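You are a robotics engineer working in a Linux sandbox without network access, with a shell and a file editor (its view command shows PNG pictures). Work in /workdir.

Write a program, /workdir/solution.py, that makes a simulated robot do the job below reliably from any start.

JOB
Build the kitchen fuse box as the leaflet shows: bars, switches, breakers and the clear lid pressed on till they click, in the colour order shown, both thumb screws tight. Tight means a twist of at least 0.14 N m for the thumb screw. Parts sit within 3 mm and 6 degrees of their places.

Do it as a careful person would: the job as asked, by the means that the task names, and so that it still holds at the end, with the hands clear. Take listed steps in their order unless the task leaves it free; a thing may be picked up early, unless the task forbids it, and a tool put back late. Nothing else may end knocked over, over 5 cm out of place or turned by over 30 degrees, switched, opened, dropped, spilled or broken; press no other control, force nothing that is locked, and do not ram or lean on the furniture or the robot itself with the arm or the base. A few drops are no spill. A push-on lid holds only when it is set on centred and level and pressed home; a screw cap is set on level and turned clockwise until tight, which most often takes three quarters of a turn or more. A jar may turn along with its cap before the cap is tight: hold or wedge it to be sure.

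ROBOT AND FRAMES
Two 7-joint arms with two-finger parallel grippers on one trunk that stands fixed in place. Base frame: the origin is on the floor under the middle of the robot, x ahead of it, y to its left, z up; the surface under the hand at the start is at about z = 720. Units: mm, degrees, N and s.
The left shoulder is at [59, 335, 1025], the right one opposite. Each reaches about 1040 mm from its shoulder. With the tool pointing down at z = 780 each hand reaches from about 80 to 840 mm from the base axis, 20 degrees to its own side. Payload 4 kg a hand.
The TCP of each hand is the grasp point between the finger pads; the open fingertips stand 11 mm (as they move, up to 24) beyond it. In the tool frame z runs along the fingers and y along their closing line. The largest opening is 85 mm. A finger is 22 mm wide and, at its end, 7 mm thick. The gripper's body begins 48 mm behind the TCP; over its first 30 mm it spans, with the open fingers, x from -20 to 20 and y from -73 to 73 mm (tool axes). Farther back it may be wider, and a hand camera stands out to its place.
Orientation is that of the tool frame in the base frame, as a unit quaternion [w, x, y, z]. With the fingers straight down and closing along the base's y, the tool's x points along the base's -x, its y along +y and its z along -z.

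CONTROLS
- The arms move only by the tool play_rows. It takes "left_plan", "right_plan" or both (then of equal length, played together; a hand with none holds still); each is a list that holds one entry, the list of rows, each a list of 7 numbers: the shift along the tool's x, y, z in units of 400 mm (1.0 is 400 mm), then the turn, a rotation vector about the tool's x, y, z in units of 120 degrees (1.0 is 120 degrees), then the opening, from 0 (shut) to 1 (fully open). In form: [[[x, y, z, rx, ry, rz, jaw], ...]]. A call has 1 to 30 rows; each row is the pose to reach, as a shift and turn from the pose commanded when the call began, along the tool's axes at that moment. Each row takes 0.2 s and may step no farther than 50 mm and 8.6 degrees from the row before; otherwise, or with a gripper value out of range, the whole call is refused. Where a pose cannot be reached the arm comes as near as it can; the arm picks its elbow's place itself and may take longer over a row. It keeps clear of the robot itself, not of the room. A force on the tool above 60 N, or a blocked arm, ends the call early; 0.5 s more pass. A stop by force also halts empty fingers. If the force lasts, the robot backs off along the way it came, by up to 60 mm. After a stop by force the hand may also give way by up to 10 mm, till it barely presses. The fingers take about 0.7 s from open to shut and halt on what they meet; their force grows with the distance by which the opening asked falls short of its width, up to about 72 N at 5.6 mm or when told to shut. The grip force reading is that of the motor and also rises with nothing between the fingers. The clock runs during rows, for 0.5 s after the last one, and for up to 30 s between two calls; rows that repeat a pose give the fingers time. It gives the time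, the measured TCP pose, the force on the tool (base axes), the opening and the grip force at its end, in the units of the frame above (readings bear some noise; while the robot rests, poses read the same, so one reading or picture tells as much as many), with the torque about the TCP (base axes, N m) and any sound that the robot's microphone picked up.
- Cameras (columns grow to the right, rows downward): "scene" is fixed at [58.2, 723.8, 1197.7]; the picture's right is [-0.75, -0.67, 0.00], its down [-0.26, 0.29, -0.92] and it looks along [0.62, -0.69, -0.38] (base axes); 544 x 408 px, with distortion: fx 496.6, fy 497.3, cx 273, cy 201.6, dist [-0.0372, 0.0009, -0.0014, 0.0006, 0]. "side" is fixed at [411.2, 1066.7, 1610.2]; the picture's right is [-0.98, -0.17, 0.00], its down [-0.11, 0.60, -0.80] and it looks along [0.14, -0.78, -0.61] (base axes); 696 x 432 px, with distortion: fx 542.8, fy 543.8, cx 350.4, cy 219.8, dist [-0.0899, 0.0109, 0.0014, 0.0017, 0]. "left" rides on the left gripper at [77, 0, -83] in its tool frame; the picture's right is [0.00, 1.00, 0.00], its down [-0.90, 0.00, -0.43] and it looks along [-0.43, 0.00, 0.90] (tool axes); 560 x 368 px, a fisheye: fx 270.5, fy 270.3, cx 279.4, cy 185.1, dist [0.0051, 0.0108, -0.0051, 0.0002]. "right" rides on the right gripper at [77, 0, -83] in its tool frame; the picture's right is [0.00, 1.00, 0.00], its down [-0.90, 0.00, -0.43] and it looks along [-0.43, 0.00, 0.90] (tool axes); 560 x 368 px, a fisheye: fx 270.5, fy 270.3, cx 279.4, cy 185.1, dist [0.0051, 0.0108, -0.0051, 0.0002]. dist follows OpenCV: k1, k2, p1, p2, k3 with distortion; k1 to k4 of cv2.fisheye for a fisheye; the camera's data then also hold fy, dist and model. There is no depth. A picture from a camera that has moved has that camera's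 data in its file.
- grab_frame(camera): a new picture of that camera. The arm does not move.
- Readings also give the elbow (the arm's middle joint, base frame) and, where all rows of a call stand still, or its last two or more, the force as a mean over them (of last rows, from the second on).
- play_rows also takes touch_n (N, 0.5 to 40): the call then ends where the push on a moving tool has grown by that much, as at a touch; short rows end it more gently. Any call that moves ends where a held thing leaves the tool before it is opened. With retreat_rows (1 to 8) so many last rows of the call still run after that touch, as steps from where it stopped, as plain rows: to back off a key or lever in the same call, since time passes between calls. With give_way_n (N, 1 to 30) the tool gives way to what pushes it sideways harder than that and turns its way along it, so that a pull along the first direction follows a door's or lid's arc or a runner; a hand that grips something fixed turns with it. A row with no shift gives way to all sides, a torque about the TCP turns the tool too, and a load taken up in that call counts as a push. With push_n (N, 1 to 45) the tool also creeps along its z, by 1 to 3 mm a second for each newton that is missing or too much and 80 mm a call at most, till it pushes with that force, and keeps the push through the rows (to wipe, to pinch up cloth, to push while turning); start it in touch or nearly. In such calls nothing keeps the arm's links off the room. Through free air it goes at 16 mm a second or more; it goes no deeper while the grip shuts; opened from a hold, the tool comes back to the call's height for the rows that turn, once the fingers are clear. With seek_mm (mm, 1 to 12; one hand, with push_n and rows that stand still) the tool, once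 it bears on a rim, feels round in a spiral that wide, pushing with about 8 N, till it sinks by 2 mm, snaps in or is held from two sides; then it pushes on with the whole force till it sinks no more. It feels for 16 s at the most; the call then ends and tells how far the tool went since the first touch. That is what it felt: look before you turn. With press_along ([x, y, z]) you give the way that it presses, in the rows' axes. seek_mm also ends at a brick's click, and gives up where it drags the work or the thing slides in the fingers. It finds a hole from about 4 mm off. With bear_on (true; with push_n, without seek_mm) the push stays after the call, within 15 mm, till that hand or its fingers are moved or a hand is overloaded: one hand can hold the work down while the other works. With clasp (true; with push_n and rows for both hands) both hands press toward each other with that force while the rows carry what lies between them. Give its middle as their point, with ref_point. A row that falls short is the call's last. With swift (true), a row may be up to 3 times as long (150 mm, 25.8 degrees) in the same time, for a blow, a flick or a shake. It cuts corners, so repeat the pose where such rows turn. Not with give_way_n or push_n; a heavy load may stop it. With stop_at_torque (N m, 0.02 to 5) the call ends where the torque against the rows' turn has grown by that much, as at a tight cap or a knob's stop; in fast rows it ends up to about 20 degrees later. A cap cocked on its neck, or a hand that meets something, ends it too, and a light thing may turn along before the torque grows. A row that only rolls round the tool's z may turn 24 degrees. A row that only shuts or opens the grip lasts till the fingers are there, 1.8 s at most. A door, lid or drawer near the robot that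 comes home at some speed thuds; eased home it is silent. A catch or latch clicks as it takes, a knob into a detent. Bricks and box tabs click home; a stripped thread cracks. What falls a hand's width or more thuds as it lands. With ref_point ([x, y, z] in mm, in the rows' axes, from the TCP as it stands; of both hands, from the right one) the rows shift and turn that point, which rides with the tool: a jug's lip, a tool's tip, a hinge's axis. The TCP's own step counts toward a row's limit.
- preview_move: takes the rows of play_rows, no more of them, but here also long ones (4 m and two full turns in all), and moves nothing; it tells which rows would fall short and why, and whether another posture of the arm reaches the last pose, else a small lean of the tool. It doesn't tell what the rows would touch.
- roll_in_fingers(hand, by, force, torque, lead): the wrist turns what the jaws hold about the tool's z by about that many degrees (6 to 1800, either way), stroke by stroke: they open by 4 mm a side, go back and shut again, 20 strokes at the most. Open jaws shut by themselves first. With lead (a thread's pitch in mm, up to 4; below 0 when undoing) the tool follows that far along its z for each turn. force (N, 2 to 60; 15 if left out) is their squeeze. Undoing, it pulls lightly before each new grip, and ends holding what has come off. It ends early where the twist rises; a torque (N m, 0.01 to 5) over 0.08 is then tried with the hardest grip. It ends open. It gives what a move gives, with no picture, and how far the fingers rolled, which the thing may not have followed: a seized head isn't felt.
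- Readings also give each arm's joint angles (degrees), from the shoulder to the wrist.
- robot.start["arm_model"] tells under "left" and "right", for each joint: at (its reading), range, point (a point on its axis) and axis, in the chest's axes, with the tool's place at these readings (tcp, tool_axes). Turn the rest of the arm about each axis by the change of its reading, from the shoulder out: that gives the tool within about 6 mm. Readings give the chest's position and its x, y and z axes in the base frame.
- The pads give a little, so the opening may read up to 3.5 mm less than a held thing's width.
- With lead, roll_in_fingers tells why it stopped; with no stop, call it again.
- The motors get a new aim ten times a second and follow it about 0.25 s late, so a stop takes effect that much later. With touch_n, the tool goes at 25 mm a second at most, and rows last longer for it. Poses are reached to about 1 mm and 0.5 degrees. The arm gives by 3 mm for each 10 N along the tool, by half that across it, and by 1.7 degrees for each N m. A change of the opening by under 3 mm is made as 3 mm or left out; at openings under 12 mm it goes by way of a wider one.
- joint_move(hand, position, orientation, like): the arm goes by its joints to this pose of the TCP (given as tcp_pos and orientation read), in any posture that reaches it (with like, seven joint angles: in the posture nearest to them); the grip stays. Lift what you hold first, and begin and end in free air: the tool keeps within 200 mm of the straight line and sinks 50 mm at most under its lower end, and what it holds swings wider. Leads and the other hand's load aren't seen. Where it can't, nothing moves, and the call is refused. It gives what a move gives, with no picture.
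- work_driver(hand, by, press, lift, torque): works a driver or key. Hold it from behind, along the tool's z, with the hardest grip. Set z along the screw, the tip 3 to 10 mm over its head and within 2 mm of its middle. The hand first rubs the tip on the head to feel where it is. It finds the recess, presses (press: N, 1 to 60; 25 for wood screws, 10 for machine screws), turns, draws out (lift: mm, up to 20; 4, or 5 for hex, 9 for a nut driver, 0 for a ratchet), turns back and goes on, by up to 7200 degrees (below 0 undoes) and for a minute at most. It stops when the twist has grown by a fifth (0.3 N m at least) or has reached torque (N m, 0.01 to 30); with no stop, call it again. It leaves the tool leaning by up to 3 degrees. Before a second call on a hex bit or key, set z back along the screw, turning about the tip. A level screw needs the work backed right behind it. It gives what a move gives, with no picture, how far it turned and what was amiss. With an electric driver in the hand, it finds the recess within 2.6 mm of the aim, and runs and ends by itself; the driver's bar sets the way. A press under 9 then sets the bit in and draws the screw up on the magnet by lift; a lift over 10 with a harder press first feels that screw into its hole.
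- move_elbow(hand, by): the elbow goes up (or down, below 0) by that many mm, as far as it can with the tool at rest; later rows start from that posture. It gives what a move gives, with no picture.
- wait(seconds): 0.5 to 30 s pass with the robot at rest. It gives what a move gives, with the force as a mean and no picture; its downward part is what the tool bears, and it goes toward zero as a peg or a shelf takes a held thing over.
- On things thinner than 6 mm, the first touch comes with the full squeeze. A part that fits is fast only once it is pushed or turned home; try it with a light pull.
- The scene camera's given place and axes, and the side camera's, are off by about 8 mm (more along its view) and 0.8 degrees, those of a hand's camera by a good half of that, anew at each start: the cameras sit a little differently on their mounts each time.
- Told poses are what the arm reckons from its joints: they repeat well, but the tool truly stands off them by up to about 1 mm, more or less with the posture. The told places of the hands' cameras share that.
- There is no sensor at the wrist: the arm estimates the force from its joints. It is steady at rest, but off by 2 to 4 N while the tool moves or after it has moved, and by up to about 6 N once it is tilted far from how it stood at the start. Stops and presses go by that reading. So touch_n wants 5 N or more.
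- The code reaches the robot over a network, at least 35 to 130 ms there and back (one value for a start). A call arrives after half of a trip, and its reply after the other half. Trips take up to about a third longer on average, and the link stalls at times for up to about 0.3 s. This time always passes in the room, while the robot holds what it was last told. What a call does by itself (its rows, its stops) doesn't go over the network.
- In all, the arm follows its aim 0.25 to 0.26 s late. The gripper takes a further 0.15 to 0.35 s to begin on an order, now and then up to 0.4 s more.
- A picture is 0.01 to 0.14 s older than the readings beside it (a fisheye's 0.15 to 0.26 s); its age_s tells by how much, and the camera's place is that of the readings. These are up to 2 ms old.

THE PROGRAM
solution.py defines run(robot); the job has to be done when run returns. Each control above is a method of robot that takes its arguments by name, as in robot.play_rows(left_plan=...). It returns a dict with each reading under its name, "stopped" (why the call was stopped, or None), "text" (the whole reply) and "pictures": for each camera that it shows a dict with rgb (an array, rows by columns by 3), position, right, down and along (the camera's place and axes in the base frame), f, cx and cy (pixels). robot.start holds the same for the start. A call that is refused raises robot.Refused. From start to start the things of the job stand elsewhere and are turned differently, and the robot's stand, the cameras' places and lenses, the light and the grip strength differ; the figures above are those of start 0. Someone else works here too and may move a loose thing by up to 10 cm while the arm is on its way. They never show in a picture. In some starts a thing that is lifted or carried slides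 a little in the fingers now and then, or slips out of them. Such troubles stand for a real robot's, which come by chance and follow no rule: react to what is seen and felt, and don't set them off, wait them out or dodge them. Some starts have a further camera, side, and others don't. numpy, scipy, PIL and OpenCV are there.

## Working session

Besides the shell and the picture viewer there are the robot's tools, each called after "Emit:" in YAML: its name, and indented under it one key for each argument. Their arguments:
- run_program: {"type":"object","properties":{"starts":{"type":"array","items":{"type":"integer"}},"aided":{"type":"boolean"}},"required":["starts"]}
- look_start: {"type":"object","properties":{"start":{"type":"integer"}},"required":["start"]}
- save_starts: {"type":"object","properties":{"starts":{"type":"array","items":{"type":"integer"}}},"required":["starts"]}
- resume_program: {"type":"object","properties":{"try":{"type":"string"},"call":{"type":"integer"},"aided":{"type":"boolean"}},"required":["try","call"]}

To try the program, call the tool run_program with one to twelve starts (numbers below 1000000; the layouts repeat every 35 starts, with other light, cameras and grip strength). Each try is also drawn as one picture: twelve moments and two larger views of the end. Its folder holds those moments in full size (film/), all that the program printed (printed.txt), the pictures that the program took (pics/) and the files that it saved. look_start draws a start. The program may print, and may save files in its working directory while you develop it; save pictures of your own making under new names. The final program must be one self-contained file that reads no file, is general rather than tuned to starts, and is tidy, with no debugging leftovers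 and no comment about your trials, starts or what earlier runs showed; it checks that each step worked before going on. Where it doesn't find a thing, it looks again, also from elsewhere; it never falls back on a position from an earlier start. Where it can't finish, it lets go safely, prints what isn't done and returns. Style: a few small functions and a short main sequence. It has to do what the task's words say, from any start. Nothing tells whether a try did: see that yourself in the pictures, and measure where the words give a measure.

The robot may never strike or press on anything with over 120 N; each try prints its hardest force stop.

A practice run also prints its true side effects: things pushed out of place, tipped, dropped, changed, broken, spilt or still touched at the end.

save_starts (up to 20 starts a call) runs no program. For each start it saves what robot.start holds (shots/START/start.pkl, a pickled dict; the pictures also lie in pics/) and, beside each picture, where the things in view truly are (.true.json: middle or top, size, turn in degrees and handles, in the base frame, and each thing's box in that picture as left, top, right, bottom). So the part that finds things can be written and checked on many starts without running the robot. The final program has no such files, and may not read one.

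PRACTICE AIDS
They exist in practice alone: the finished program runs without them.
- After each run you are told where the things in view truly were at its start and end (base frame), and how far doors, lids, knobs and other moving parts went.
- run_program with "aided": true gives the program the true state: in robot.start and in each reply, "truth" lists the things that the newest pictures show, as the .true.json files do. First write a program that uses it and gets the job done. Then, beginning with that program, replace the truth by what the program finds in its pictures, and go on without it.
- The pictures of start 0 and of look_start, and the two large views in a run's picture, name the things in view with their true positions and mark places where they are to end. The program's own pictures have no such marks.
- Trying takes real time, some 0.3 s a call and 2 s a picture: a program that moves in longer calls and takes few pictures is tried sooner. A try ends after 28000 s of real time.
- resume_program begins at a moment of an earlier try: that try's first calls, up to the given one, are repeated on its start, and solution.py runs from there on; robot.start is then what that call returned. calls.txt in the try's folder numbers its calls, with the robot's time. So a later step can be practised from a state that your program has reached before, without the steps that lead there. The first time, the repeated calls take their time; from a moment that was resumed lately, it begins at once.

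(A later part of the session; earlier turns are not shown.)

```bash
cd /workdir; ls; wc -l src/*; cat src/l_main.py
```

```text
005_start0_ba.pkl
011_start0_ba.pkl
ba.py
blur.py
crop.py
dev.py
dimfit.py
e1.py
e10.py
e2.py
e3.py
e4.py
e9.py
ed.py
ends.py
exp_common.py
exp_t.py
geo.py
lg.sh
lg2.sh
lib0.py
marks.py
meas.py
mk.sh
mock.py
mont.py
o2.py
o3.py
o4.py
o5.py
ortho.py
p1.py
p2.py
p3.py
p4.py
pics
rl.py
runs
shots
solution.py
src
src_ctx10
src_ctx7
src_ctx8
src_ctx9
src_t40
start0
summ.py
t1.py
t10.py
t11.py
t12.py
t13.py
t14.py
t15.py
t16.py
t17.py
t18.py
t19.py
t2.py
t20.py
t21.py
t22.py
t23.py
t24.py
t25.py
t26.py
t27.py
t28.py
t29.py
t3.py
t30.py
t31.py
t32.py
t33.py
t34.py
t35.py
t36.py
t37.py
t38.py
t39.py
t4.py
t40.py
t41.py
t42.py
t43.py
t44.py
t45.py
t46.py
t47.py
t48.py
t49.py
t5.py
t50.py
t51.py
t52.py
t53.py
t6.py
t7.py
t8.py
t9.py
tail.py
v
  181 src/a_geom.py
   96 src/b_parts.py
  172 src/c_view.py
   59 src/d_kin.py
   96 src/e_arm.py
  334 src/f_bench.py
  193 src/h_plan.py
   89 src/i_kit.py
  212 src/j_world.py
  228 src/k_skills.py
   78 src/l_main.py
 1738 total


# ---------------------------------------------------------------- the job

def next_hop(bench, part):
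    """Which part to move next for this one's sake, and how: itself, or one that is or will be in the way."""
    box, room = bench.base.pose, bench.room(part)
    others = sorted((other for other in bench.loose() if other is not part and other.pose is not None), key=lambda other: norm(other.middle - part.middle))
    for other in others if part.shape is COVER else ():
        x, y, _ = carry(inv(box), other.middle[None])[0] / BASE.high
        if x > -1 and abs(y) < (1.32 if x > 1 else 1) and (hop := hop_aside(bench.room(other, margins=TIGHT), other, box[:3, 3])):
            return other, hop
    seats = [shift(0, 0, height) @ box @ part.seat for height in part.releases]
    if hop := hop_towards(room, part, part.shape is GROMMET and part.tumbled and room.rests(part, [Z]) or seats):
        return part, hop
    near = [] if room.reaches(part) else [other for other in others if norm(other.middle - part.middle) < 170]
    for count, other in enumerate(near, 1):
        if bench.room(part, *near[:count]).reaches(part) and (hop := hop_aside(bench.room(other), other, part.middle)):
            return other, hop
    if hop := hop_aside(bench.room(part, margins=TIGHT), part, part.middle):
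        return part, hop
    part.lose('cannot be grasped')


def advance(bench, part):
    """Takes the next step towards fitting a part."""
    for arm in bench.arms:
        if arm.load:
            return set_aside(bench, arm)
    if bench.stale:
        return bench.look_over()
    for other in bench.loose():
        if not other.sure and (other.handled or other is part):
            return bench.search(other)
    seat = bench.base.pose @ part.seat
    distance, angle = part.offset(seat)
    if angle < 6 and distance < 3 and not part.snaps and part.shape is not SCREW:
        return part.fit_in(bench.base.pose)
    if part.shape is SCREW and distance < part.entry and angle < 15:
        return tighten(bench, part)
    if part.shape is GROMMET and part.tumbled and abs(part.pose[2, 2]) > 0.9:
        return tell_way_up(bench, part)
    mover, hop = next_hop(bench, part)
    if not mover.sure:
        return bench.search(mover)
    pick(bench, mover, hop)
    (insert if norm((hop.target - seat)[:2, 3]) < 1 else put_down)(bench, hop.arm, hop.target)


def attempt(step, *arguments):
    """Takes a step and tells whether it went well; whatever went wrong is left to the next step to put right."""
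    try:
        step(*arguments)
    except Exception as trouble:
        print(f'Trouble: {trouble}')
        return False
    return True


def fit_part(bench, part):
    """Keeps at one part until it is in or has given too much trouble."""
    patience = 36
    while patience > 0 and not part.fitted:
        patience -= 1 if attempt(advance, bench, part) else 3
    return part.fitted


def run(robot):
    bench = Bench(robot)
    if attempt(bench.survey) or attempt(bench.survey):
        for part in bench.parts:
            if not fit_part(bench, part):
                break
    for arm in bench.arms:
        if arm.load:
            attempt(set_aside, bench, arm)
        attempt(bench.park, arm)
    print('Not done: ' + ', '.join(part.name for part in bench.loose()) if bench.loose() else 'The fuse box is built.')
```

```bash
cd /workdir; cat src/k_skills.py
```

```text
# ---------------------------------------------------------------- handling parts

HOVER, GIVE = 33, 0.72
TAPS = sorted(itertools.product(np.arange(-5, 6), (0, 0.8, -0.8, 1.6, -1.6)), key=lambda tap: np.hypot(tap[0], 2.7 * tap[1]))[:33]
SLIDES = np.array(sorted(itertools.product(range(-10, 11), [0], range(-10, 11), [0], np.linspace(-12, 12, 17), [0]), key=np.linalg.norm))
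THREAD_PITCH, STROKE, STALL_TWIST, SQUEEZE = 0.8, 8, 0.3, 33
QUARTER_OVER = shift(GROMMET.centre) @ turn(X, 90) @ shift(-GROMMET.centre)


def need_room(bench, arm, part, tool, width):
    nearby = np.array([shift(x, y, 2) @ tool for x, y in itertools.product((-2, 0, 2), repeat=2)])
    if np.isinf(Room([arm], bench.things(part), TIGHT).costs(nearby, round(width), 0)).all():
        raise Trouble(f'the hand has no room with the {part.name}')


def lower(arm, tool, height=0, **options):
    """Feels its way down to a height over a tool pose; returns how far short of that it met something."""
    column = arm.column(tool, arm.pose[2, 3] - tool[2, 3], height, along_pads=not arm.load)
    arm.move(column[0], still=1, **options)
    arm.move(*column[1:], step=5, touch_n=8)
    return arm.pose[2, 3] - column[-1, 2, 3]


def withdraw(arm):
    arm.move(*arm.column(arm.pose, 0, 30, along_pads=True)[1:], step=10)


def grasp_on(arm, part, grip):
    """Shuts the fingers on a part; where it is not as wide as expected, lets go and backs off."""
    arm.move(jaw=0, still=1)
    if abs(arm.width - grip.width) > grip.leeway:
        crosswise = part.shape is GROMMET and abs(arm.width + grip.width - np.ptp(GROMMET.corners, 0)[1:].sum()) < 1.5
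        arm.move(jaw=grip.width + PLAY, still=1)
        withdraw(arm)
        if not crosswise:
            part.misses[grip.width] += 1
            part.lose('was not grasped as planned')
        part.place(laid_flat(GROMMET, part.pose @ QUARTER_OVER))
        part.tumbled = True
        raise Trouble('the grommet lies a quarter turn from how it seemed')


def pick(bench, part, hop):
    """Grasps a part where the hand's camera shows it, and lifts it."""
    arm, grasp = hop.arm, inv(part.pose) @ hop.start @ hop.grasp
    bench.travel(arm, shift(0, 0, 45) @ part.pose @ grasp)
    bench.sight(part, arm.look(), [part.pose])
    tool = part.pose @ grasp
    need_room(bench, arm, part, tool, hop.grip.width)
    if lower(arm, tool, jaw=hop.grip.width + PLAY) > 3:
        bench.stale = True
        part.misses[hop.grip.width] += 1
        withdraw(arm)
        part.lose('is not free for the fingers')
    miss = (inv(tool) @ arm.pose)[:3, 3]
    grasp_on(arm, part, hop.grip)
    arm.load, arm.held, arm.grip, part.handled = part, shift(-miss * (1, 0, 1)) @ inv(hop.grasp), float(arm.width), True
    withdraw(arm)


def let_go(arm):
    arm.unload()
    arm.move(jaw=arm.grip + PLAY, still=1)
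    withdraw(arm)


def look_at_load(arm):
    """Takes a picture and corrects by it how the load sits in the fingers, where it may have slid."""
    view, shape = arm.look(), arm.load.shape
    pads = view.tool @ shift(0, 0, fingertip(arm.grip) - 10)
    poses = twisted(view.tool @ arm.held, pads, SLIDES)
    pose = poses[(edge_marks(view, shape, poses) - 0.03 * norm(SLIDES * (1, 1, 1, 1, 0.5, 1))).argmax()]
    arm.held = inv(view.tool) @ fit(shape, pose, [view], (), (0.6, 0.6, 0.6, 0.5, 0.8, 0.5), pads, (2, 1.2, 0.8), STEADY)[0]
    return view


def put_down(bench, arm, target):
    """Sets the load down on the bench; a screw, which may roll, is then to be looked for."""
    part = arm.load
    bench.travel(arm, shift(0, 0, HOVER) @ target @ inv(arm.held))
    look_at_load(arm)
    need_room(bench, arm, part, target @ inv(arm.held), arm.grip)
    if lower(arm, target @ inv(arm.held)) > 8:
        bench.stale = True
        raise Trouble(f'something is in the way of the {part.name}')
    let_go(arm)
    part.place(laid_flat(part.shape, part.pose))
    part.sure, part.tumbled = part.shape is not SCREW, True


def set_aside(bench, arm):
    """Puts the load down somewhere else: on a steady side if the grasp allows, else as it is held, and at the worst on the spot."""
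    part, room, now = arm.load, Room([arm], bench.things()), arm.pose @ arm.held
    for ups, on_table in itertools.product((part.steady_ups, [now[2, :3]]), (False, True)):
        rests = np.array([rest @ twin for rest in room.rests(part, ups, on_table) for twin in part.twins]).reshape(-1, 4, 4)
        costs = room.costs(rests @ inv(arm.held), round(arm.grip))[0] + 3 * (norm((rests - now)[:, :2, 3]) < 60)
        if np.isfinite(costs).any():
            put_down(bench, arm, rests[costs.argmin()])
            part.sure = False
            return
    lower(arm, shift(0, 0, TABLE - carry(now, part.shape.corners)[:, 2].min()) @ arm.pose)
    let_go(arm)
    part.lose('had to be let go where it was')


def tell_way_up(bench, grommet):
    """Looks along a standing grommet: the corners of its core lie high between those of the flanges if the groove is below."""
    over = QUARTER_OVER @ QUARTER_OVER
    grommet.place(grommet.pose if grommet.pose[2, 2] > 0 else grommet.pose @ over)
    tools = grommet.pose @ grommet.twins @ turn(Z, 90) @ shift(35, 0, 55) @ DOWN
    costs = Room(bench.arms, []).costs(tools, FULL_OPENING)
    arm, side = np.unravel_index(costs.argmin(), costs.shape)
    bench.travel(bench.arms[arm], tools[side])
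    view = bench.arms[arm].look()
    bench.sight(grommet, view, [grommet.pose])
    middle = middle_of(GROMMET, grommet.pose)
    near = np.sign((view.pose - middle)[:3, 3] @ middle[:3, 1])
    corners = [block.mid * X + block.half * (0, end * near, up) for end, up in ((1, -1), (1, 1), (-1, 1)) for block in GROMMET.blocks]
    gaps, _, slopes = trace(view, carry(middle, np.array(corners)), np.tile(middle[:3, 0], (9, 1)), 2.5)
    rises = (gaps / slopes[:, 2]).reshape(3, 3) @ (-0.5, -0.5, 1)
    grommet.place(grommet.pose if np.median(rises) > 0 else grommet.pose @ over)
    grommet.tumbled = False


def aim(bench, arm, seat):
    """The tool pose that brings the load on to its seat, by one picture of both."""
    view = look_at_load(arm)
    return bench.box_in(view, (arm.load.shape, view.tool @ arm.held)) @ seat @ inv(arm.held)


def feel_in(arm, tool, release):
    """Lowers the load on to its seat, tapping round the aim, mostly along the pads, until it is in its guides."""
    height, across = arm.pose[2, 3] - tool[2, 3], unit(tool[:3, 1] * (1, 1, 0))
    for along, aside in TAPS:
        spot = shift(along * np.cross(across, Z) + aside * across) @ tool
        arm.move(shift(0, 0, height - arm.pose[2, 3] + tool[2, 3]) @ arm.pose, shift(0, 0, height) @ spot)
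        arm.move(shift(0, 0, release - 1) @ spot, step=3, touch_n=6)
        height = arm.pose[2, 3] - tool[2, 3]
        if height < arm.load.entry:
            return height
        height = max(height + 2, arm.load.entry + 4)
    raise Trouble(f'the {arm.load.name} does not go in')


def press_home(arm):
    """Presses the load down, harder each time, until it clicks, then eases off; the push leans back as the arm's own leans out."""
    way = unit(0.2 * unit((arm.kinematics.shoulder - arm.pose[:3, 3]) * (1, 1, 0)) - Z)
    for force in (25, 35, 45, 45):
        arm.move(still=8, push_n=force, press_along=(way @ arm.pose[:3, :3]).tolist())
        if arm.snapped:
            break
    arm.move(shift(GIVE * min(arm.force @ way, 0) * way) @ arm.pose)
    if not arm.snapped:
        raise Trouble(f'the {arm.load.name} does not click')


def insert(bench, arm, target):
    """Puts the load in its place in the box and lets go."""
    part, seat, arm.snapped = arm.load, inv(bench.base.pose) @ target, False
    release, seat[2, 3] = seat[2, 3] - part.seat[2, 3], part.seat[2, 3]
    bench.travel(arm, shift(0, part.sidestep, HOVER) @ bench.base.pose @ seat @ inv(arm.held))
    tool = aim(bench, arm, seat)
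    need_room(bench, arm, part, shift(0, 0, release) @ bench.base.pose @ seat @ inv(arm.held), arm.grip)
    lower(arm, shift(0, part.sidestep, 0) @ tool, HOVER)
    arm.move(still=2)
    left = feel_in(arm, aim(bench, arm, seat), release) - release
    if part.snaps:
        press_home(arm)
    elif left > 1.5:
        arm.move(shift(0, 0, -left) @ arm.pose, step=3, touch_n=12)
    let_go(arm)
    part.sure = False
    bench.travel(arm, arm.pose)
    if not part.snaps:
        check(bench, arm, part)
    elif arm.snapped:
        part.fit_in(bench.base.pose)
    else:
        part.lose('has popped out again')


def check(bench, arm, part):
    """Looks at a part that has just been put in."""
    view = arm.look()
    box = bench.box_in(view)
    bench.sight(part, view, [box @ part.seat, part.pose], (1.5, 1.5, 2, 2, 2, 2), 0.5)
    sunk = max((box @ part.seat - part.pose)[2, 3], 0)
    part.place(shift(0, 0, sunk) @ bench.base.pose @ inv(box) @ part.pose)
    part.sure = True


def turn_knob(arm, stroke, width):
    """Turns a knob on, stroke by stroke; tells whether it came to stall the fingers again and again.

    The squeeze is kept where the fingers would slip before the thread is strained.
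    The arm's torque reading is rough, so a stall counts only among others, and the less the earlier it comes.
    """
    bite, stalls = 6, 0
    for count in range(50):
        arm.move(arm.pose, *stroke[1:], jaw=width - bite, stop_at_torque=STALL_TWIST, swift=True)
        gripped, done = arm.width > width - 3, norm(apart(stroke, arm.pose)[:, 3:]).argmin()
        stalls = stalls + 1 if 'torque' in arm.stopped else max(stalls - 0.5, 0)
        bite = np.clip(bite + (SQUEEZE - arm.squeeze) / 10, 3, 7.7)
        arm.move(arm.pose, *stroke[:max(done, 1)][::-1], jaw=width + PLAY + 2, swift=True)
        if not gripped or stalls >= max(5, 28 - count):
            return gripped
    return False


def tighten(bench, screw):
    """Turns a screw that stands in its hole down until it puts up twice the twist that is asked for."""
    grip, count = screw.grips[0], len(screw.twins)
    costs = bench.room(screw).holds(screw, [grip], bench.base.pose @ screw.seat, 40)
    costs = np.max([np.roll(costs, k, 1) for k in range(STROKE)], 0) + grip.costs
    if not np.isfinite(costs).any():
        raise Trouble('there is no room to turn the screw')
    arm, twin, grasp = np.unravel_index(costs.argmin(), costs.shape)
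    arm, angles = bench.arms[arm], (twin - np.arange(STROKE)) * 360 / count
    stroke = np.array([shift(0, 0, THREAD_PITCH * (angle - angles[-1]) / 360) @ screw.seat @ turn(Z, angle) @ grip.tools[grasp] for angle in angles])
    bench.travel(arm, shift(0, 0, 45) @ bench.base.pose @ stroke[0], *bench.base.pose @ stroke)
    stroke = bench.box_in(arm.look()) @ stroke
    tight = lower(arm, stroke[0], jaw=grip.width + PLAY + 2) < 3 and turn_knob(arm, stroke, grip.width)
    withdraw(arm)
    if not tight:
        screw.lose('does not get tight')
    screw.fit_in(bench.base.pose)
```

```bash
cd /workdir; cat src/i_kit.py src/b_parts.py; cat src/j_world.py
```

```text
# ---------------------------------------------------------------- the leaflet's steps

RAIL = (('main switch', 'red', 2), ('earth leakage switch', 'yellow', 2), ('purple breaker', 'purple', 1), ('blue breaker', 'blue', 1),
        ('black breaker', 'dark', 1), ('black breaker', 'dark', 1), ('orange breaker', 'orange', 1), ('green breaker', 'green', 1),
        ('blank module', 'grey', 1))


class Part(Thing):
    """A thing that goes into the box.

    seat is its place in the box, releases are the heights above that at which the fingers may let go,
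    and entry is the height within which it is in its guides. It comes down a sidestep clear of its neighbour.
    misses counts, by their width, the grasps that did not hold it.
    """

    def __init__(self, name, shape, grips, seat, entry, snaps=False, releases=(0,), sidestep=0, steady_ups=None, **symmetry):
        super().__init__(name, shape, **symmetry)
        self.grips, self.seat, self.entry, self.snaps, self.releases, self.sidestep = grips, seat, entry, snaps, releases, sidestep
        self.steady_ups, self.misses = steady_ups or self.ups, collections.Counter()
        self.sure = self.handled = self.tumbled = self.fitted = False

    def lose(self, why):
        """Marks it as to be looked for."""
        self.sure = False
        raise Trouble(f'the {self.name} {why}')

    def fit_in(self, box):
        self.fitted = True
        self.place(box @ self.seat)

    def offset(self, pose):
        """By how many mm and degrees it is off a pose."""
        ways = apart(middle_of(self.shape, self.pose @ self.twins), middle_of(self.shape, pose))
        return norm(ways[:, :3]).min(), norm(ways[:, 3:]).min()


def grommets():
    rubber = Block('', 10, 31.8, (0, 28.8))
    grips = [grip_across(X, GROMMET, rubber, [1]), grip_across(Y, GROMMET, rubber, [1]), grip_across(Z, GROMMET, rubber)]
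    return [Part('grommet', GROMMET, grips, shift(83.5, k * SLOT_PITCH, 10.6), 25.5, releases=(0, 4, 8, 12, 16), twins=2, ups=(Z, X), odd_ups=(Y,))
            for k in (1, 0, -1)]


def bars():
    shape, plastic = bar_shape('blue'), Block('', 14, 56, (0, 20))
    grips = [grip_across(X, shape, plastic, [1]), grip_across(Y, shape, plastic, [1]), grip_across(Z, shape, Block('', 10, 51.6, (0, 27)))]
    return [*(Part(f'{colour} bar', bar_shape(colour), grips, shift(56, y, 3), 4.5, True, twins=2, ups=(Z, X), odd_ups=(-Z,))
              for colour, y in (('blue', 42), ('green', -42))),
            Part('busbar', BUSBAR, [grip_across(X, BUSBAR, Block('', 12, 160, (2, 21.6)))], shift(-53, 1.5 * PITCH, 3), 6.5, odd_ups=(-X, -Z))]


@functools.cache
def module_grips(ways):
    shape, width = module_shape('red', ways), 18 * ways - 0.2
    return [grip_across(X, shape, Block('', 45, width, (49, 67))), grip_across(Y, shape, Block('', 45, width, (10, 67))),
            *(grip_across(axis, shape, Block('', (s * 23, s * 41), width, (0, 49))) for s in BOTH for axis in (Y, Z))]


def modules():
    """The switches, the breakers and the blank, from right to left."""
    start = -5.5 * PITCH
    for name, colour, ways in RAIL:
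        symmetry = dict(twins=2, ups=(Z, Y), odd_ups=(X,)) if colour == 'grey' else dict(ups=(Z, Y, -Y), odd_ups=(X, -X))
        yield Part(name, module_shape(colour, ways), module_grips(ways), shift(0, start + ways * PITCH / 2, 5.9), 3.2, True, sidestep=4, **symmetry)
        start += ways * PITCH


def closures():
    knob = [grip_across(X, SCREW, Block('', 19.8, 6, (17, 30)), [1])]
    handle = grip_across(X, COVER, Block('', (40.5, 52.5), 109, (18.8, 33)))
    rims = [grip_across(X, COVER, Block('', (-85, -23.5), 109, (0, 18.8))),
            *(grip_across(Y, COVER, Block('', 47, (s * 102.8, s * 125), (0, 18.8))) for s in BOTH)]
    return [Part('cover', COVER, [handle, *(rim._replace(costs=rim.costs + 4, leeway=4) for rim in rims)], shift(0, 0, 40.5), 6),
            *(Part('thumb screw', SCREW, knob, shift(*s * POST, 44.1), 8.5, releases=(4.7,), steady_ups=(X,), twins=24, ups=(Z, X), odd_ups=(-Z,))
              for s in (-1, 1)),
            Part('clear lid', LID, [grip_across(X, LID, Block('', 53, (10, 55), (0, 28)), [1])], shift(0, 0, 60.5), 6, True, twins=2)]


@functools.cache
def assembly(parts):
    """The shape of the base with these parts in their seats."""
    return Shape(BASE.blocks + [block.shifted(part.seat[:3, 3]) for part in parts for block in part.shape.blocks], 5)


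def kit():
    """All parts in the order in which they go in."""
    return [*grommets(), *bars(), *modules(), *closures()]


# ---------------------------------------------------------------- the kit
# Every shape has its origin under its middle and lies as it does in the finished box:
# x towards the back wall, y along the rail, z up.

PITCH, SLOT_PITCH, POST = 18.6, 55, np.array([64, 105])
MAT_THICKNESS = 12


def frame(colour, x, y, inner, wall, z):
    """Four walls round an opening."""
    long, wide = inner[0] / 2, inner[1] / 2
    return ([Block(colour, (x + s * long, x + s * (long + wall)), (y - wide - wall, y + wide + wall), z) for s in BOTH]
            + [Block(colour, (x - long, x + long), (y + s * wide, y + s * (wide + wall)), z) for s in BOTH])


def base_shape():
    cuts = np.sort(np.r_[-125, 125, [k * SLOT_PITCH + s * 13.3 for k in (-1, 0, 1) for s in BOTH]])
    blocks = [Block('white', 170, 250, (0, 3)), Block('white', (-85, -82), 250, (3, 40)), Block('white', (82, 85), 250, (3, 14)),
              *(Block('white', (82, 85), span, (14, 40)) for span in cuts.reshape(4, 2)), Block('steel', 35, 11 * PITCH, (3, 10.5)),
              *frame('blue', 56, 42, (15, 57), 2.8, (3, 9.8)), *frame('green', 56, -42, (15, 57), 2.8, (3, 9.8))]
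    for s in BOTH:
        end = 1.5 * PITCH + s * 80.6
        blocks += [Block('white', 164, (s * 122, s * 125), (3, 40)), Block('grey', 39.6, (s * 102.3, s * 108.2), (3, 29.8)),
                   disc('white', *s * POST, 6.6, (3, 41)), disc('brass', *s * POST, 6.6, (41, 55.8)),
                   Block('orange', (-62.3, -43.7), (end, end + s * 2.7), (3, 12))]
        for t in BOTH:
            blocks += [Block('white', (t * 75, t * 81), (s * 115, s * 121), (3, 52)),
                       Block('orange', (t * 6.6 - 53, t * 9.3 - 53), (end - s * 5.6, end), (3, 12))]
    return Shape(blocks, 5)


@functools.cache
def module_shape(colour, ways):
    """A switch or breaker; the grey one is the blank."""
    body, width = 'grey' if colour == 'grey' else 'white', 18 * ways - 0.2
    blocks = [Block(body, 82, width, (4.6, 49)), Block(body, 45, width, (49, 67)),
              *(Block(body, (s * 18, s * 41), width, (0, 4.6)) for s in BOTH)]
    if colour != 'grey':
        blocks += [Block(colour, (-15.8, -8.4), width - 5.4, (67, 76.5)), Block(colour, (2, 21.2), width - 2.6, (67, 67.1)),
                   *(disc('mark', s * 32, 18 * k - 9 * (ways - 1), 3.4, (49, 49.1)) for s in BOTH for k in range(ways))]
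    return Shape(blocks)


def bar_shape(colour):
    return Shape([Block(colour, 14, 56, (0, 20)), Block('metal', 10, 51.6, (20, 27))], 3)


def cover_shape():
    return Shape([*(Block('white', (s * 23.5, s * 85), 250, (16, 18.8)) for s in BOTH),
                  *(Block('white', 47, (s * 102.8, s * 125), (16, 18.8)) for s in BOTH), *frame('white', 0, 0, (164, 244), 3, (0, 16)),
                  Block('grey', (40.5, 52.5), 109, (18.8, 33)), Block('yellow', (-70, -56), (-20, 80), (18.8, 18.9)),
                  *(disc('mark', *s * POST, 2.5, (18.8, 18.9)) for s in BOTH)], 7)


def mat_shape():
    """The mat with its jig and holders, in the frame of the box."""
    blocks = [Block('mat', (-185, 100), 828, (-MAT_THICKNESS, 0))]
    for s in BOTH:
        blocks += [Block('wood', (s * 86, s * 95), 176, (0, 8)), Block('wood', 118, (s * 126, s * 135), (0, 8)),
                   *frame('wood', -154, s * 30 - 115, (6, 6), 8, (0, 12))]
    return Shape(blocks + [wall for y in (-28, 36, 100) for wall in frame('wood', -167, y, (11, 34), 4.2, (0, 6))], 0)


@functools.cache
def hand_shape(opening):
    """The gripper's pads, links and body in the tool frame."""
    gap, tip = opening / 2, fingertip(opening)
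    swing = np.radians(46 * (1 - opening / 85))
    inner = (13.2, -77.5), (gap + 6.7, tip - 44.5)
    outer = (30.6 + 31.5 * np.cos(swing), -86 + 31.5 * np.sin(swing)), (gap + 24.7, tip - 51)
    blocks = [Block('dark', 22, (s * gap, s * (gap + 7)), (tip - 37.5, tip)) for s in BOTH]
    blocks += [Block('dark', 22, (s * (gap + 7), s * (gap + 12)), (tip - 38, tip - 16)) for s in BOTH]
    for s in BOTH:
        blocks.append(Block('dark', 28, (s * (gap + 2), s * (gap + 31)), (tip - 56, tip - 38)))
        for link, width in ((inner, 39), (outer, 28)):
            blocks += [Block('dark', width, (s * (y - 7), s * (y + 7)), (z - 7, z + 7)) for y, z in np.linspace(*link, 6)]
    return Shape(blocks + [Block('dark', 62, 86, (-95, -66))], 0)


def fingertip(opening):
    """How far the fingertips stand beyond the TCP."""
    return np.sqrt(57.5 ** 2 - (opening / 2 - 5.7) ** 2) - 33


MAT = mat_shape()
LEAFLET = Shape([Block('white', (0, 2), 424, (0, 300))], 14)
SURROUNDINGS = Shape([Block('', 900, (s * 700, s * 999), 500) for s in BOTH], 0)
BASE = base_shape()
COVER = cover_shape()
LID = Shape([Block('clear', 53, 212, (0, 28))], 6)
SCREW = Shape([disc('dark', 0, 0, 9.9, (17, 30)), disc('steel', 0, 0, 5, (14.5, 17)), disc('steel', 0, 0, 2.5, (0, 14.5))], 2.5)
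GROMMET = Shape([*(Block('dark', (s * 2, s * 5), 31.8, (0, 28.8)) for s in BOTH), Block('dark', 4, 25.6, (3, 28.8))], 3)
BUSBAR = Shape([Block('orange', 12, 160, (0, 21.6)),
                *(Block('orange', (6, 26), (y - 2.5, y + 2.5), (0, 1.4)) for y in (np.arange(8) - 3.5) * PITCH)], 5)


# ---------------------------------------------------------------- moving about and keeping track

OVERVIEW = [(560, 460, 1000), (740, 460, 1040), (740, 280, 1040), (560, 280, 1000), (560, 100, 1000), (740, 100, 1040)]
CALIBRATION = [(25, 0, 0), (25, 90, 0), (55, 20, 0), (25, -90, 0), (10, -150, 0)]
ALL_ROUND, FARTHER_OUT = [(0, -120, 18), (0, 0, 12), (0, 120, 18)], [(10, 110, 0), (25, 0, 0), (10, -110, 0)]
NEAR, ON_THE_LEVEL, ON_THE_BENCH = (5, 3, 2, 1.2, 0.8), np.array([1, 1, 0, 0, 0, 1]), (3, 3, 0.7, 0.3, 0.3, 3)


def slab(name, size, height, pose):
    return Thing(name, Shape([Block('', *size, (0, height))], 0), pose)


def passing_over(arm, heights, tools, gap):
    """The tool poses, raised to a level at which the hand and its load clear the heights, and drawn within reach."""
    widths = [round(arm.grip)] if arm.load else [0, FULL_OPENING - PLAY]
    points = np.vstack([points for width in widths for points in hand_points(width)])
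    points = np.r_[points, carry(arm.held, arm.load.shape.edge)] if arm.load else points
    for _ in range(4):
        tools = arm.kinematics.within_reach(tools)
        places = carry(tools, points)
        level = (tools[:, 2, 3] + (height_at(heights, places) + gap - places[..., 2]).max(1)).max()
        tools[:, 2, 3] = np.maximum(tools[:, 2, 3], level)
    return arm.kinematics.within_reach(tools)


def fly(arm, heights, goal, *later):
    """Brings a hand over everything to the goal, or as near above it as there is room; an empty hand opens there."""
    goal = passing_over(arm, heights, goal[None], 12)[0]
    posture = arm.posture(goal, *later)
    count = int(max(norm((goal - arm.pose)[:3, 3]) / 39, np.abs(posture - arm.joints).max() / 7.5)) + 2
    path = np.linspace(arm.pose, goal, count)
    path[1:-1, :3, :3] = arm.kinematics.orientation(np.linspace(arm.joints, posture, count))[1:-1]
    path = passing_over(arm, np.maximum(heights, MAT_TOP + 62), path, 22)
    if (rise := path[0, 2, 3] - arm.pose[2, 3]) > 3:
        arm.move(*arm.column(arm.pose, 0, rise)[1:])
    arrived = arm.move(*path[1:])
    if arm.stopped:
        raise Trouble(f'the {arm.side} arm was stopped on its way')
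    if not arrived or np.abs(posture - arm.joints).max() > 25:
        arm.move(arm.column(arm.pose, 0, 30)[-1])
        arm.swing(arm.column(path[-1], 0, 30)[-1], posture)
    arm.move(*arm.column(goal, arm.pose[2, 3] - goal[2, 3], 0)[1:], jaw=None if arm.load else FULL_OPENING, still=2)


def find_box(views):
    """The pose of the box's base, which stands on the mat."""
    scan = Scan(views, [slab('mat', (2000, 2000), MAT_THICKNESS, shift(700, 0, TABLE))], [], BENCH_LOW, BENCH_HIGH)
    guesses = scan.guesses(Thing('base', BASE), (Z,), 4, False)
    fits = [refine(BASE, pose, views, []) for guess in guesses for pose in (guess, reversed_pose(BASE, guess))]
    return max(fits, key=lambda found: found[1], default=(None, 0))


def upright_at(pose, height):
    """The pose's place and heading, level at this height."""
    return shift(*pose[:2, 3], height) @ turn(Z, np.degrees(np.arctan2(pose[1, 0], pose[0, 0])))


def calibrate(views, box):
    """Corrects the cameras' places and colours by pictures of the box; returns its pose and the share of its edges met."""
    for reaches in ((16, 16, 12, 12, 10, 10), (10, 10, 7, 7, 5, 5), (7, 5, 5, 3, 3, 2), (4, 3, 2, 1.2, 0.8), (2, 1.2, 0.8, 0.8)):
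        box, support = fit(BASE, box, views, slack=(5, 5, 3, 0.1, 0.1, 1), reaches=reaches, remount=1)
    points, samples = carry(box, BASE.face), collections.defaultdict(list)
    for view in views:
        facing = (BASE.face_colour == 'white') & ((unit(view.pose[:3, 3] - points) @ box[:3, :3] * BASE.face_out).sum(1) > 0.5)
        samples[view.mount] += list(sample(view.rgb, view.project(points[unhidden(view, points, facing, [(BASE, box)])])))
    for mount, colours in samples.items():
        mount.white = np.median(colours, 0)
    return upright_at(box, MAT_TOP), support


class Bench:
    """The two arms, and what is known of the things round them; that is stale once a hand has met something unforeseen."""

    def __init__(self, robot):
        self.arms, self.parts = [Arm(robot, side) for side in ('left', 'right')], kit()
        self.mat, self.base, self.stale = Thing('mat', MAT), Thing('base', BASE), False
        self.scenery = [slab('unseen', (900, 2000), 130, shift(900, 0, TABLE))]

    def things(self, *but):
        but = [*but, *(arm.load for arm in self.arms)]
        return [thing for thing in (self.mat, self.base, *self.scenery, *self.parts) if thing.pose is not None and thing not in but]

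    def loose(self):
        return [part for part in self.parts if not part.fitted]

    def fitted(self):
        return [part for part in self.parts if part.fitted]

    def room(self, *but, margins=MARGINS):
        return Room(self.arms, self.things(*but), margins)

    def park(self, *arms):
        for arm in arms:
            if norm((arm.pose - arm.parking)[:3, 3]) > 100:
                fly(arm, height_map(self.things(), 25), arm.parking)

    def travel(self, arm, goal, *later):
        self.park(*(other for other in self.arms if other is not arm))
        fly(arm, height_map(self.things(), 25), goal, *later)

    def overview(self, offset):
        """Pictures of the whole bench from straight above."""
        for (arm, side), place in itertools.product(zip(self.arms, BOTH), OVERVIEW):
            self.travel(arm, shift(np.add(place, offset) * (1, side, 1)) @ DOWN @ turn(Z, 90) @ inv(CAMERA))
            yield arm.look()

    def peer(self, arm, point, distance, angles):
        """Pictures of a spot, with the hand at each of these leans towards the robot, headings and tilts."""
        heading = np.degrees(np.arctan2(*(point - arm.kinematics.shoulder)[1::-1]))
        for lean, yaw, tilt in angles:
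            camera = turn(Z, heading) @ turn(Y, -lean) @ turn(Z, yaw) @ turn(Y, tilt) @ DOWN @ CAMERA
            self.travel(arm, shift(point - camera[:3, 3] - distance * camera[:3, 2]) @ camera @ inv(CAMERA))
            yield arm.look()

    def survey(self):
        """Finds the box, learns the cameras' errors from it, and finds all that lies round it."""
        views = []
        for offset in ((0, 0, 0), (-40, -80, 0), (30, 60, 30)):
            views += self.overview(offset)
            if self.base.pose is None:
                self.meet_box(views)
            if self.base.pose is not None and self.take_stock(views):
                return
        if self.base.pose is None:
            raise Trouble('the box is not to be found')

    def meet_box(self, views):
        box, mark = find_box(views)
        if mark < 0.2:
            return
        close = [view for arm in self.arms[::-1] for view in self.peer(arm, box[:3, 3] + 13 * Z, 270, CALIBRATION)]
        box, support = calibrate(close, upright_at(box, MAT_TOP))
        if support > 0.4:
            self.mat.place(box), self.base.place(box)
            heaps = find_heaps(Scan(views, [self.mat], [], BENCH_LOW, BENCH_HIGH))
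            self.scenery = [Thing('leaflet', LEAFLET, find_leaflet(views, box, solids([self.base]))[0]), Thing('clutter', SURROUNDINGS, box), *heaps]

    def locate(self, parts, views, middle, reach, least):
        """Looks in pictures for parts within reach of a spot: round the box, then in and on it."""
        box, built = self.base.pose, [self.base, *self.fitted()]
        low, high = np.maximum(middle - reach, BENCH_LOW), np.minimum(middle + reach, BENCH_HIGH - (100, 0))
        find(parts, views, [self.mat], [*self.things(self.mat), slab('roof', (170, 250), 40, box)], low, high, least)
        low, high = np.maximum(low, box[:2, 3] - BASE.high[:2]), np.minimum(high, box[:2, 3] + BASE.high[:2])
        if (high - low > 20).all():
            find([part for part in parts if part.handled], views, [self.mat, *built], self.things(self.mat, *built), low, high, max(least, 0.42))

    def take_stock(self, views):
        """Finds the loose parts anew, the plain blank last; tells whether none is missing."""
        loose = self.loose()
        for part in loose:
            part.pose = None
        for parts in ([part for part in loose if part.name != 'blank module'], loose):
            self.locate(parts, views, self.base.pose[:2, 3], 520, 0)
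        for part in loose:
            part.sure = part.pose is not None and part.pose[2, 2] > 0.9
            part.tumbled |= part.handled or not part.sure
        return all(part.pose is not None for part in loose)

    def look_over(self):
        """Takes stock again, each time from slightly different places."""
        self.take_stock(list(self.overview(np.random.default_rng().uniform(-40, 40, 3))))
        self.stale = False

    def search(self, part):
        """Looks for a part from all round where it was last known, then farther out, then over the whole bench."""
        if part.pose is not None:
            last, spot, part.pose = part.pose, part.middle, None
            spot[2] = min(spot[2], height_at(height_map(self.things()), spot) + 15)
            arm = min(self.arms, key=lambda arm: norm(arm.kinematics.shoulder - spot))
            views, part.glimpses = part.glimpses, []
            for distance, angles, reach, least in ((185, ALL_ROUND, 90, 0.5), (320, FARTHER_OUT, 230, 0)):
                views += self.peer(arm, spot, distance, angles)
                self.locate([part], views, spot[:2], reach, least)
                if part.pose is not None:
                    way, angle = part.offset(last)
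                    part.sure, part.tumbled = way < 90 or part.pose[2, 2] > 0.9, part.tumbled or way > 10 or angle > 20
                    return
        part.tumbled = True
        self.look_over()
        if part.pose is None:
            part.lose('is not to be found')

    def sight(self, part, view, guesses, slack=ON_THE_BENCH, least=0.25):
        """Corrects a part's pose by one picture, which has to show it near one of the guesses."""
        others = neighbours(part.shape, part.pose, solids(self.things(part, self.mat)))
        guesses = [*guesses, settle(part.shape, guesses[0], [view], others, (4, 2), ON_THE_LEVEL)]
        fits = [fit(part.shape, guess, [view], others, slack, shift(part.middle), NEAR, STEADY) for guess in guesses]
        marks = [abs(support * colour_mark(colour_tests(part.shape, pose, [view], others), pose)) ** 0.5 for pose, support in fits]
        if max(marks) < least:
            part.glimpses = [view]
            part.lose('is not where it was')
        part.place(fits[np.argmax(marks)][0])
        if min(part.offset(guess)[0] for guess in guesses[:-1]) > 8:
            part.lose('has moved')
        return marks

    def box_in(self, view, *hiding):
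        """The box's pose as one picture shows it; where the mat has slid, what is on it is taken to have gone along."""
        shape, box = assembly(tuple(self.fitted())), self.base.pose
        others = [(other, pose) for other, pose in [*solids(self.things(self.mat, self.base, *self.fitted())), *hiding] if other is not LID]
        fits = [fit(shape, box, [view], neighbours(shape, box, others), slack, None, reaches, STEADY)
                for slack, reaches in (((1.5, 1.5, 1, 0.15, 0.15, 0.2), NEAR), ((8, 8, 1, 0.15, 0.15, 2), (16, 11, 8, *NEAR)))]
        pose, support = fits[fits[1][1] > fits[0][1] + 0.1]
        if support < 0.15:
            raise Trouble('the box is not to be seen')
        slide = upright_at(pose, MAT_TOP) @ inv(box)
        if norm(carry(slide @ box, BASE.corners) - carry(box, BASE.corners)).max() > 3.5:
            for thing in self.things(*self.scenery):
                thing.place(slide @ thing.pose)
        return pose
```

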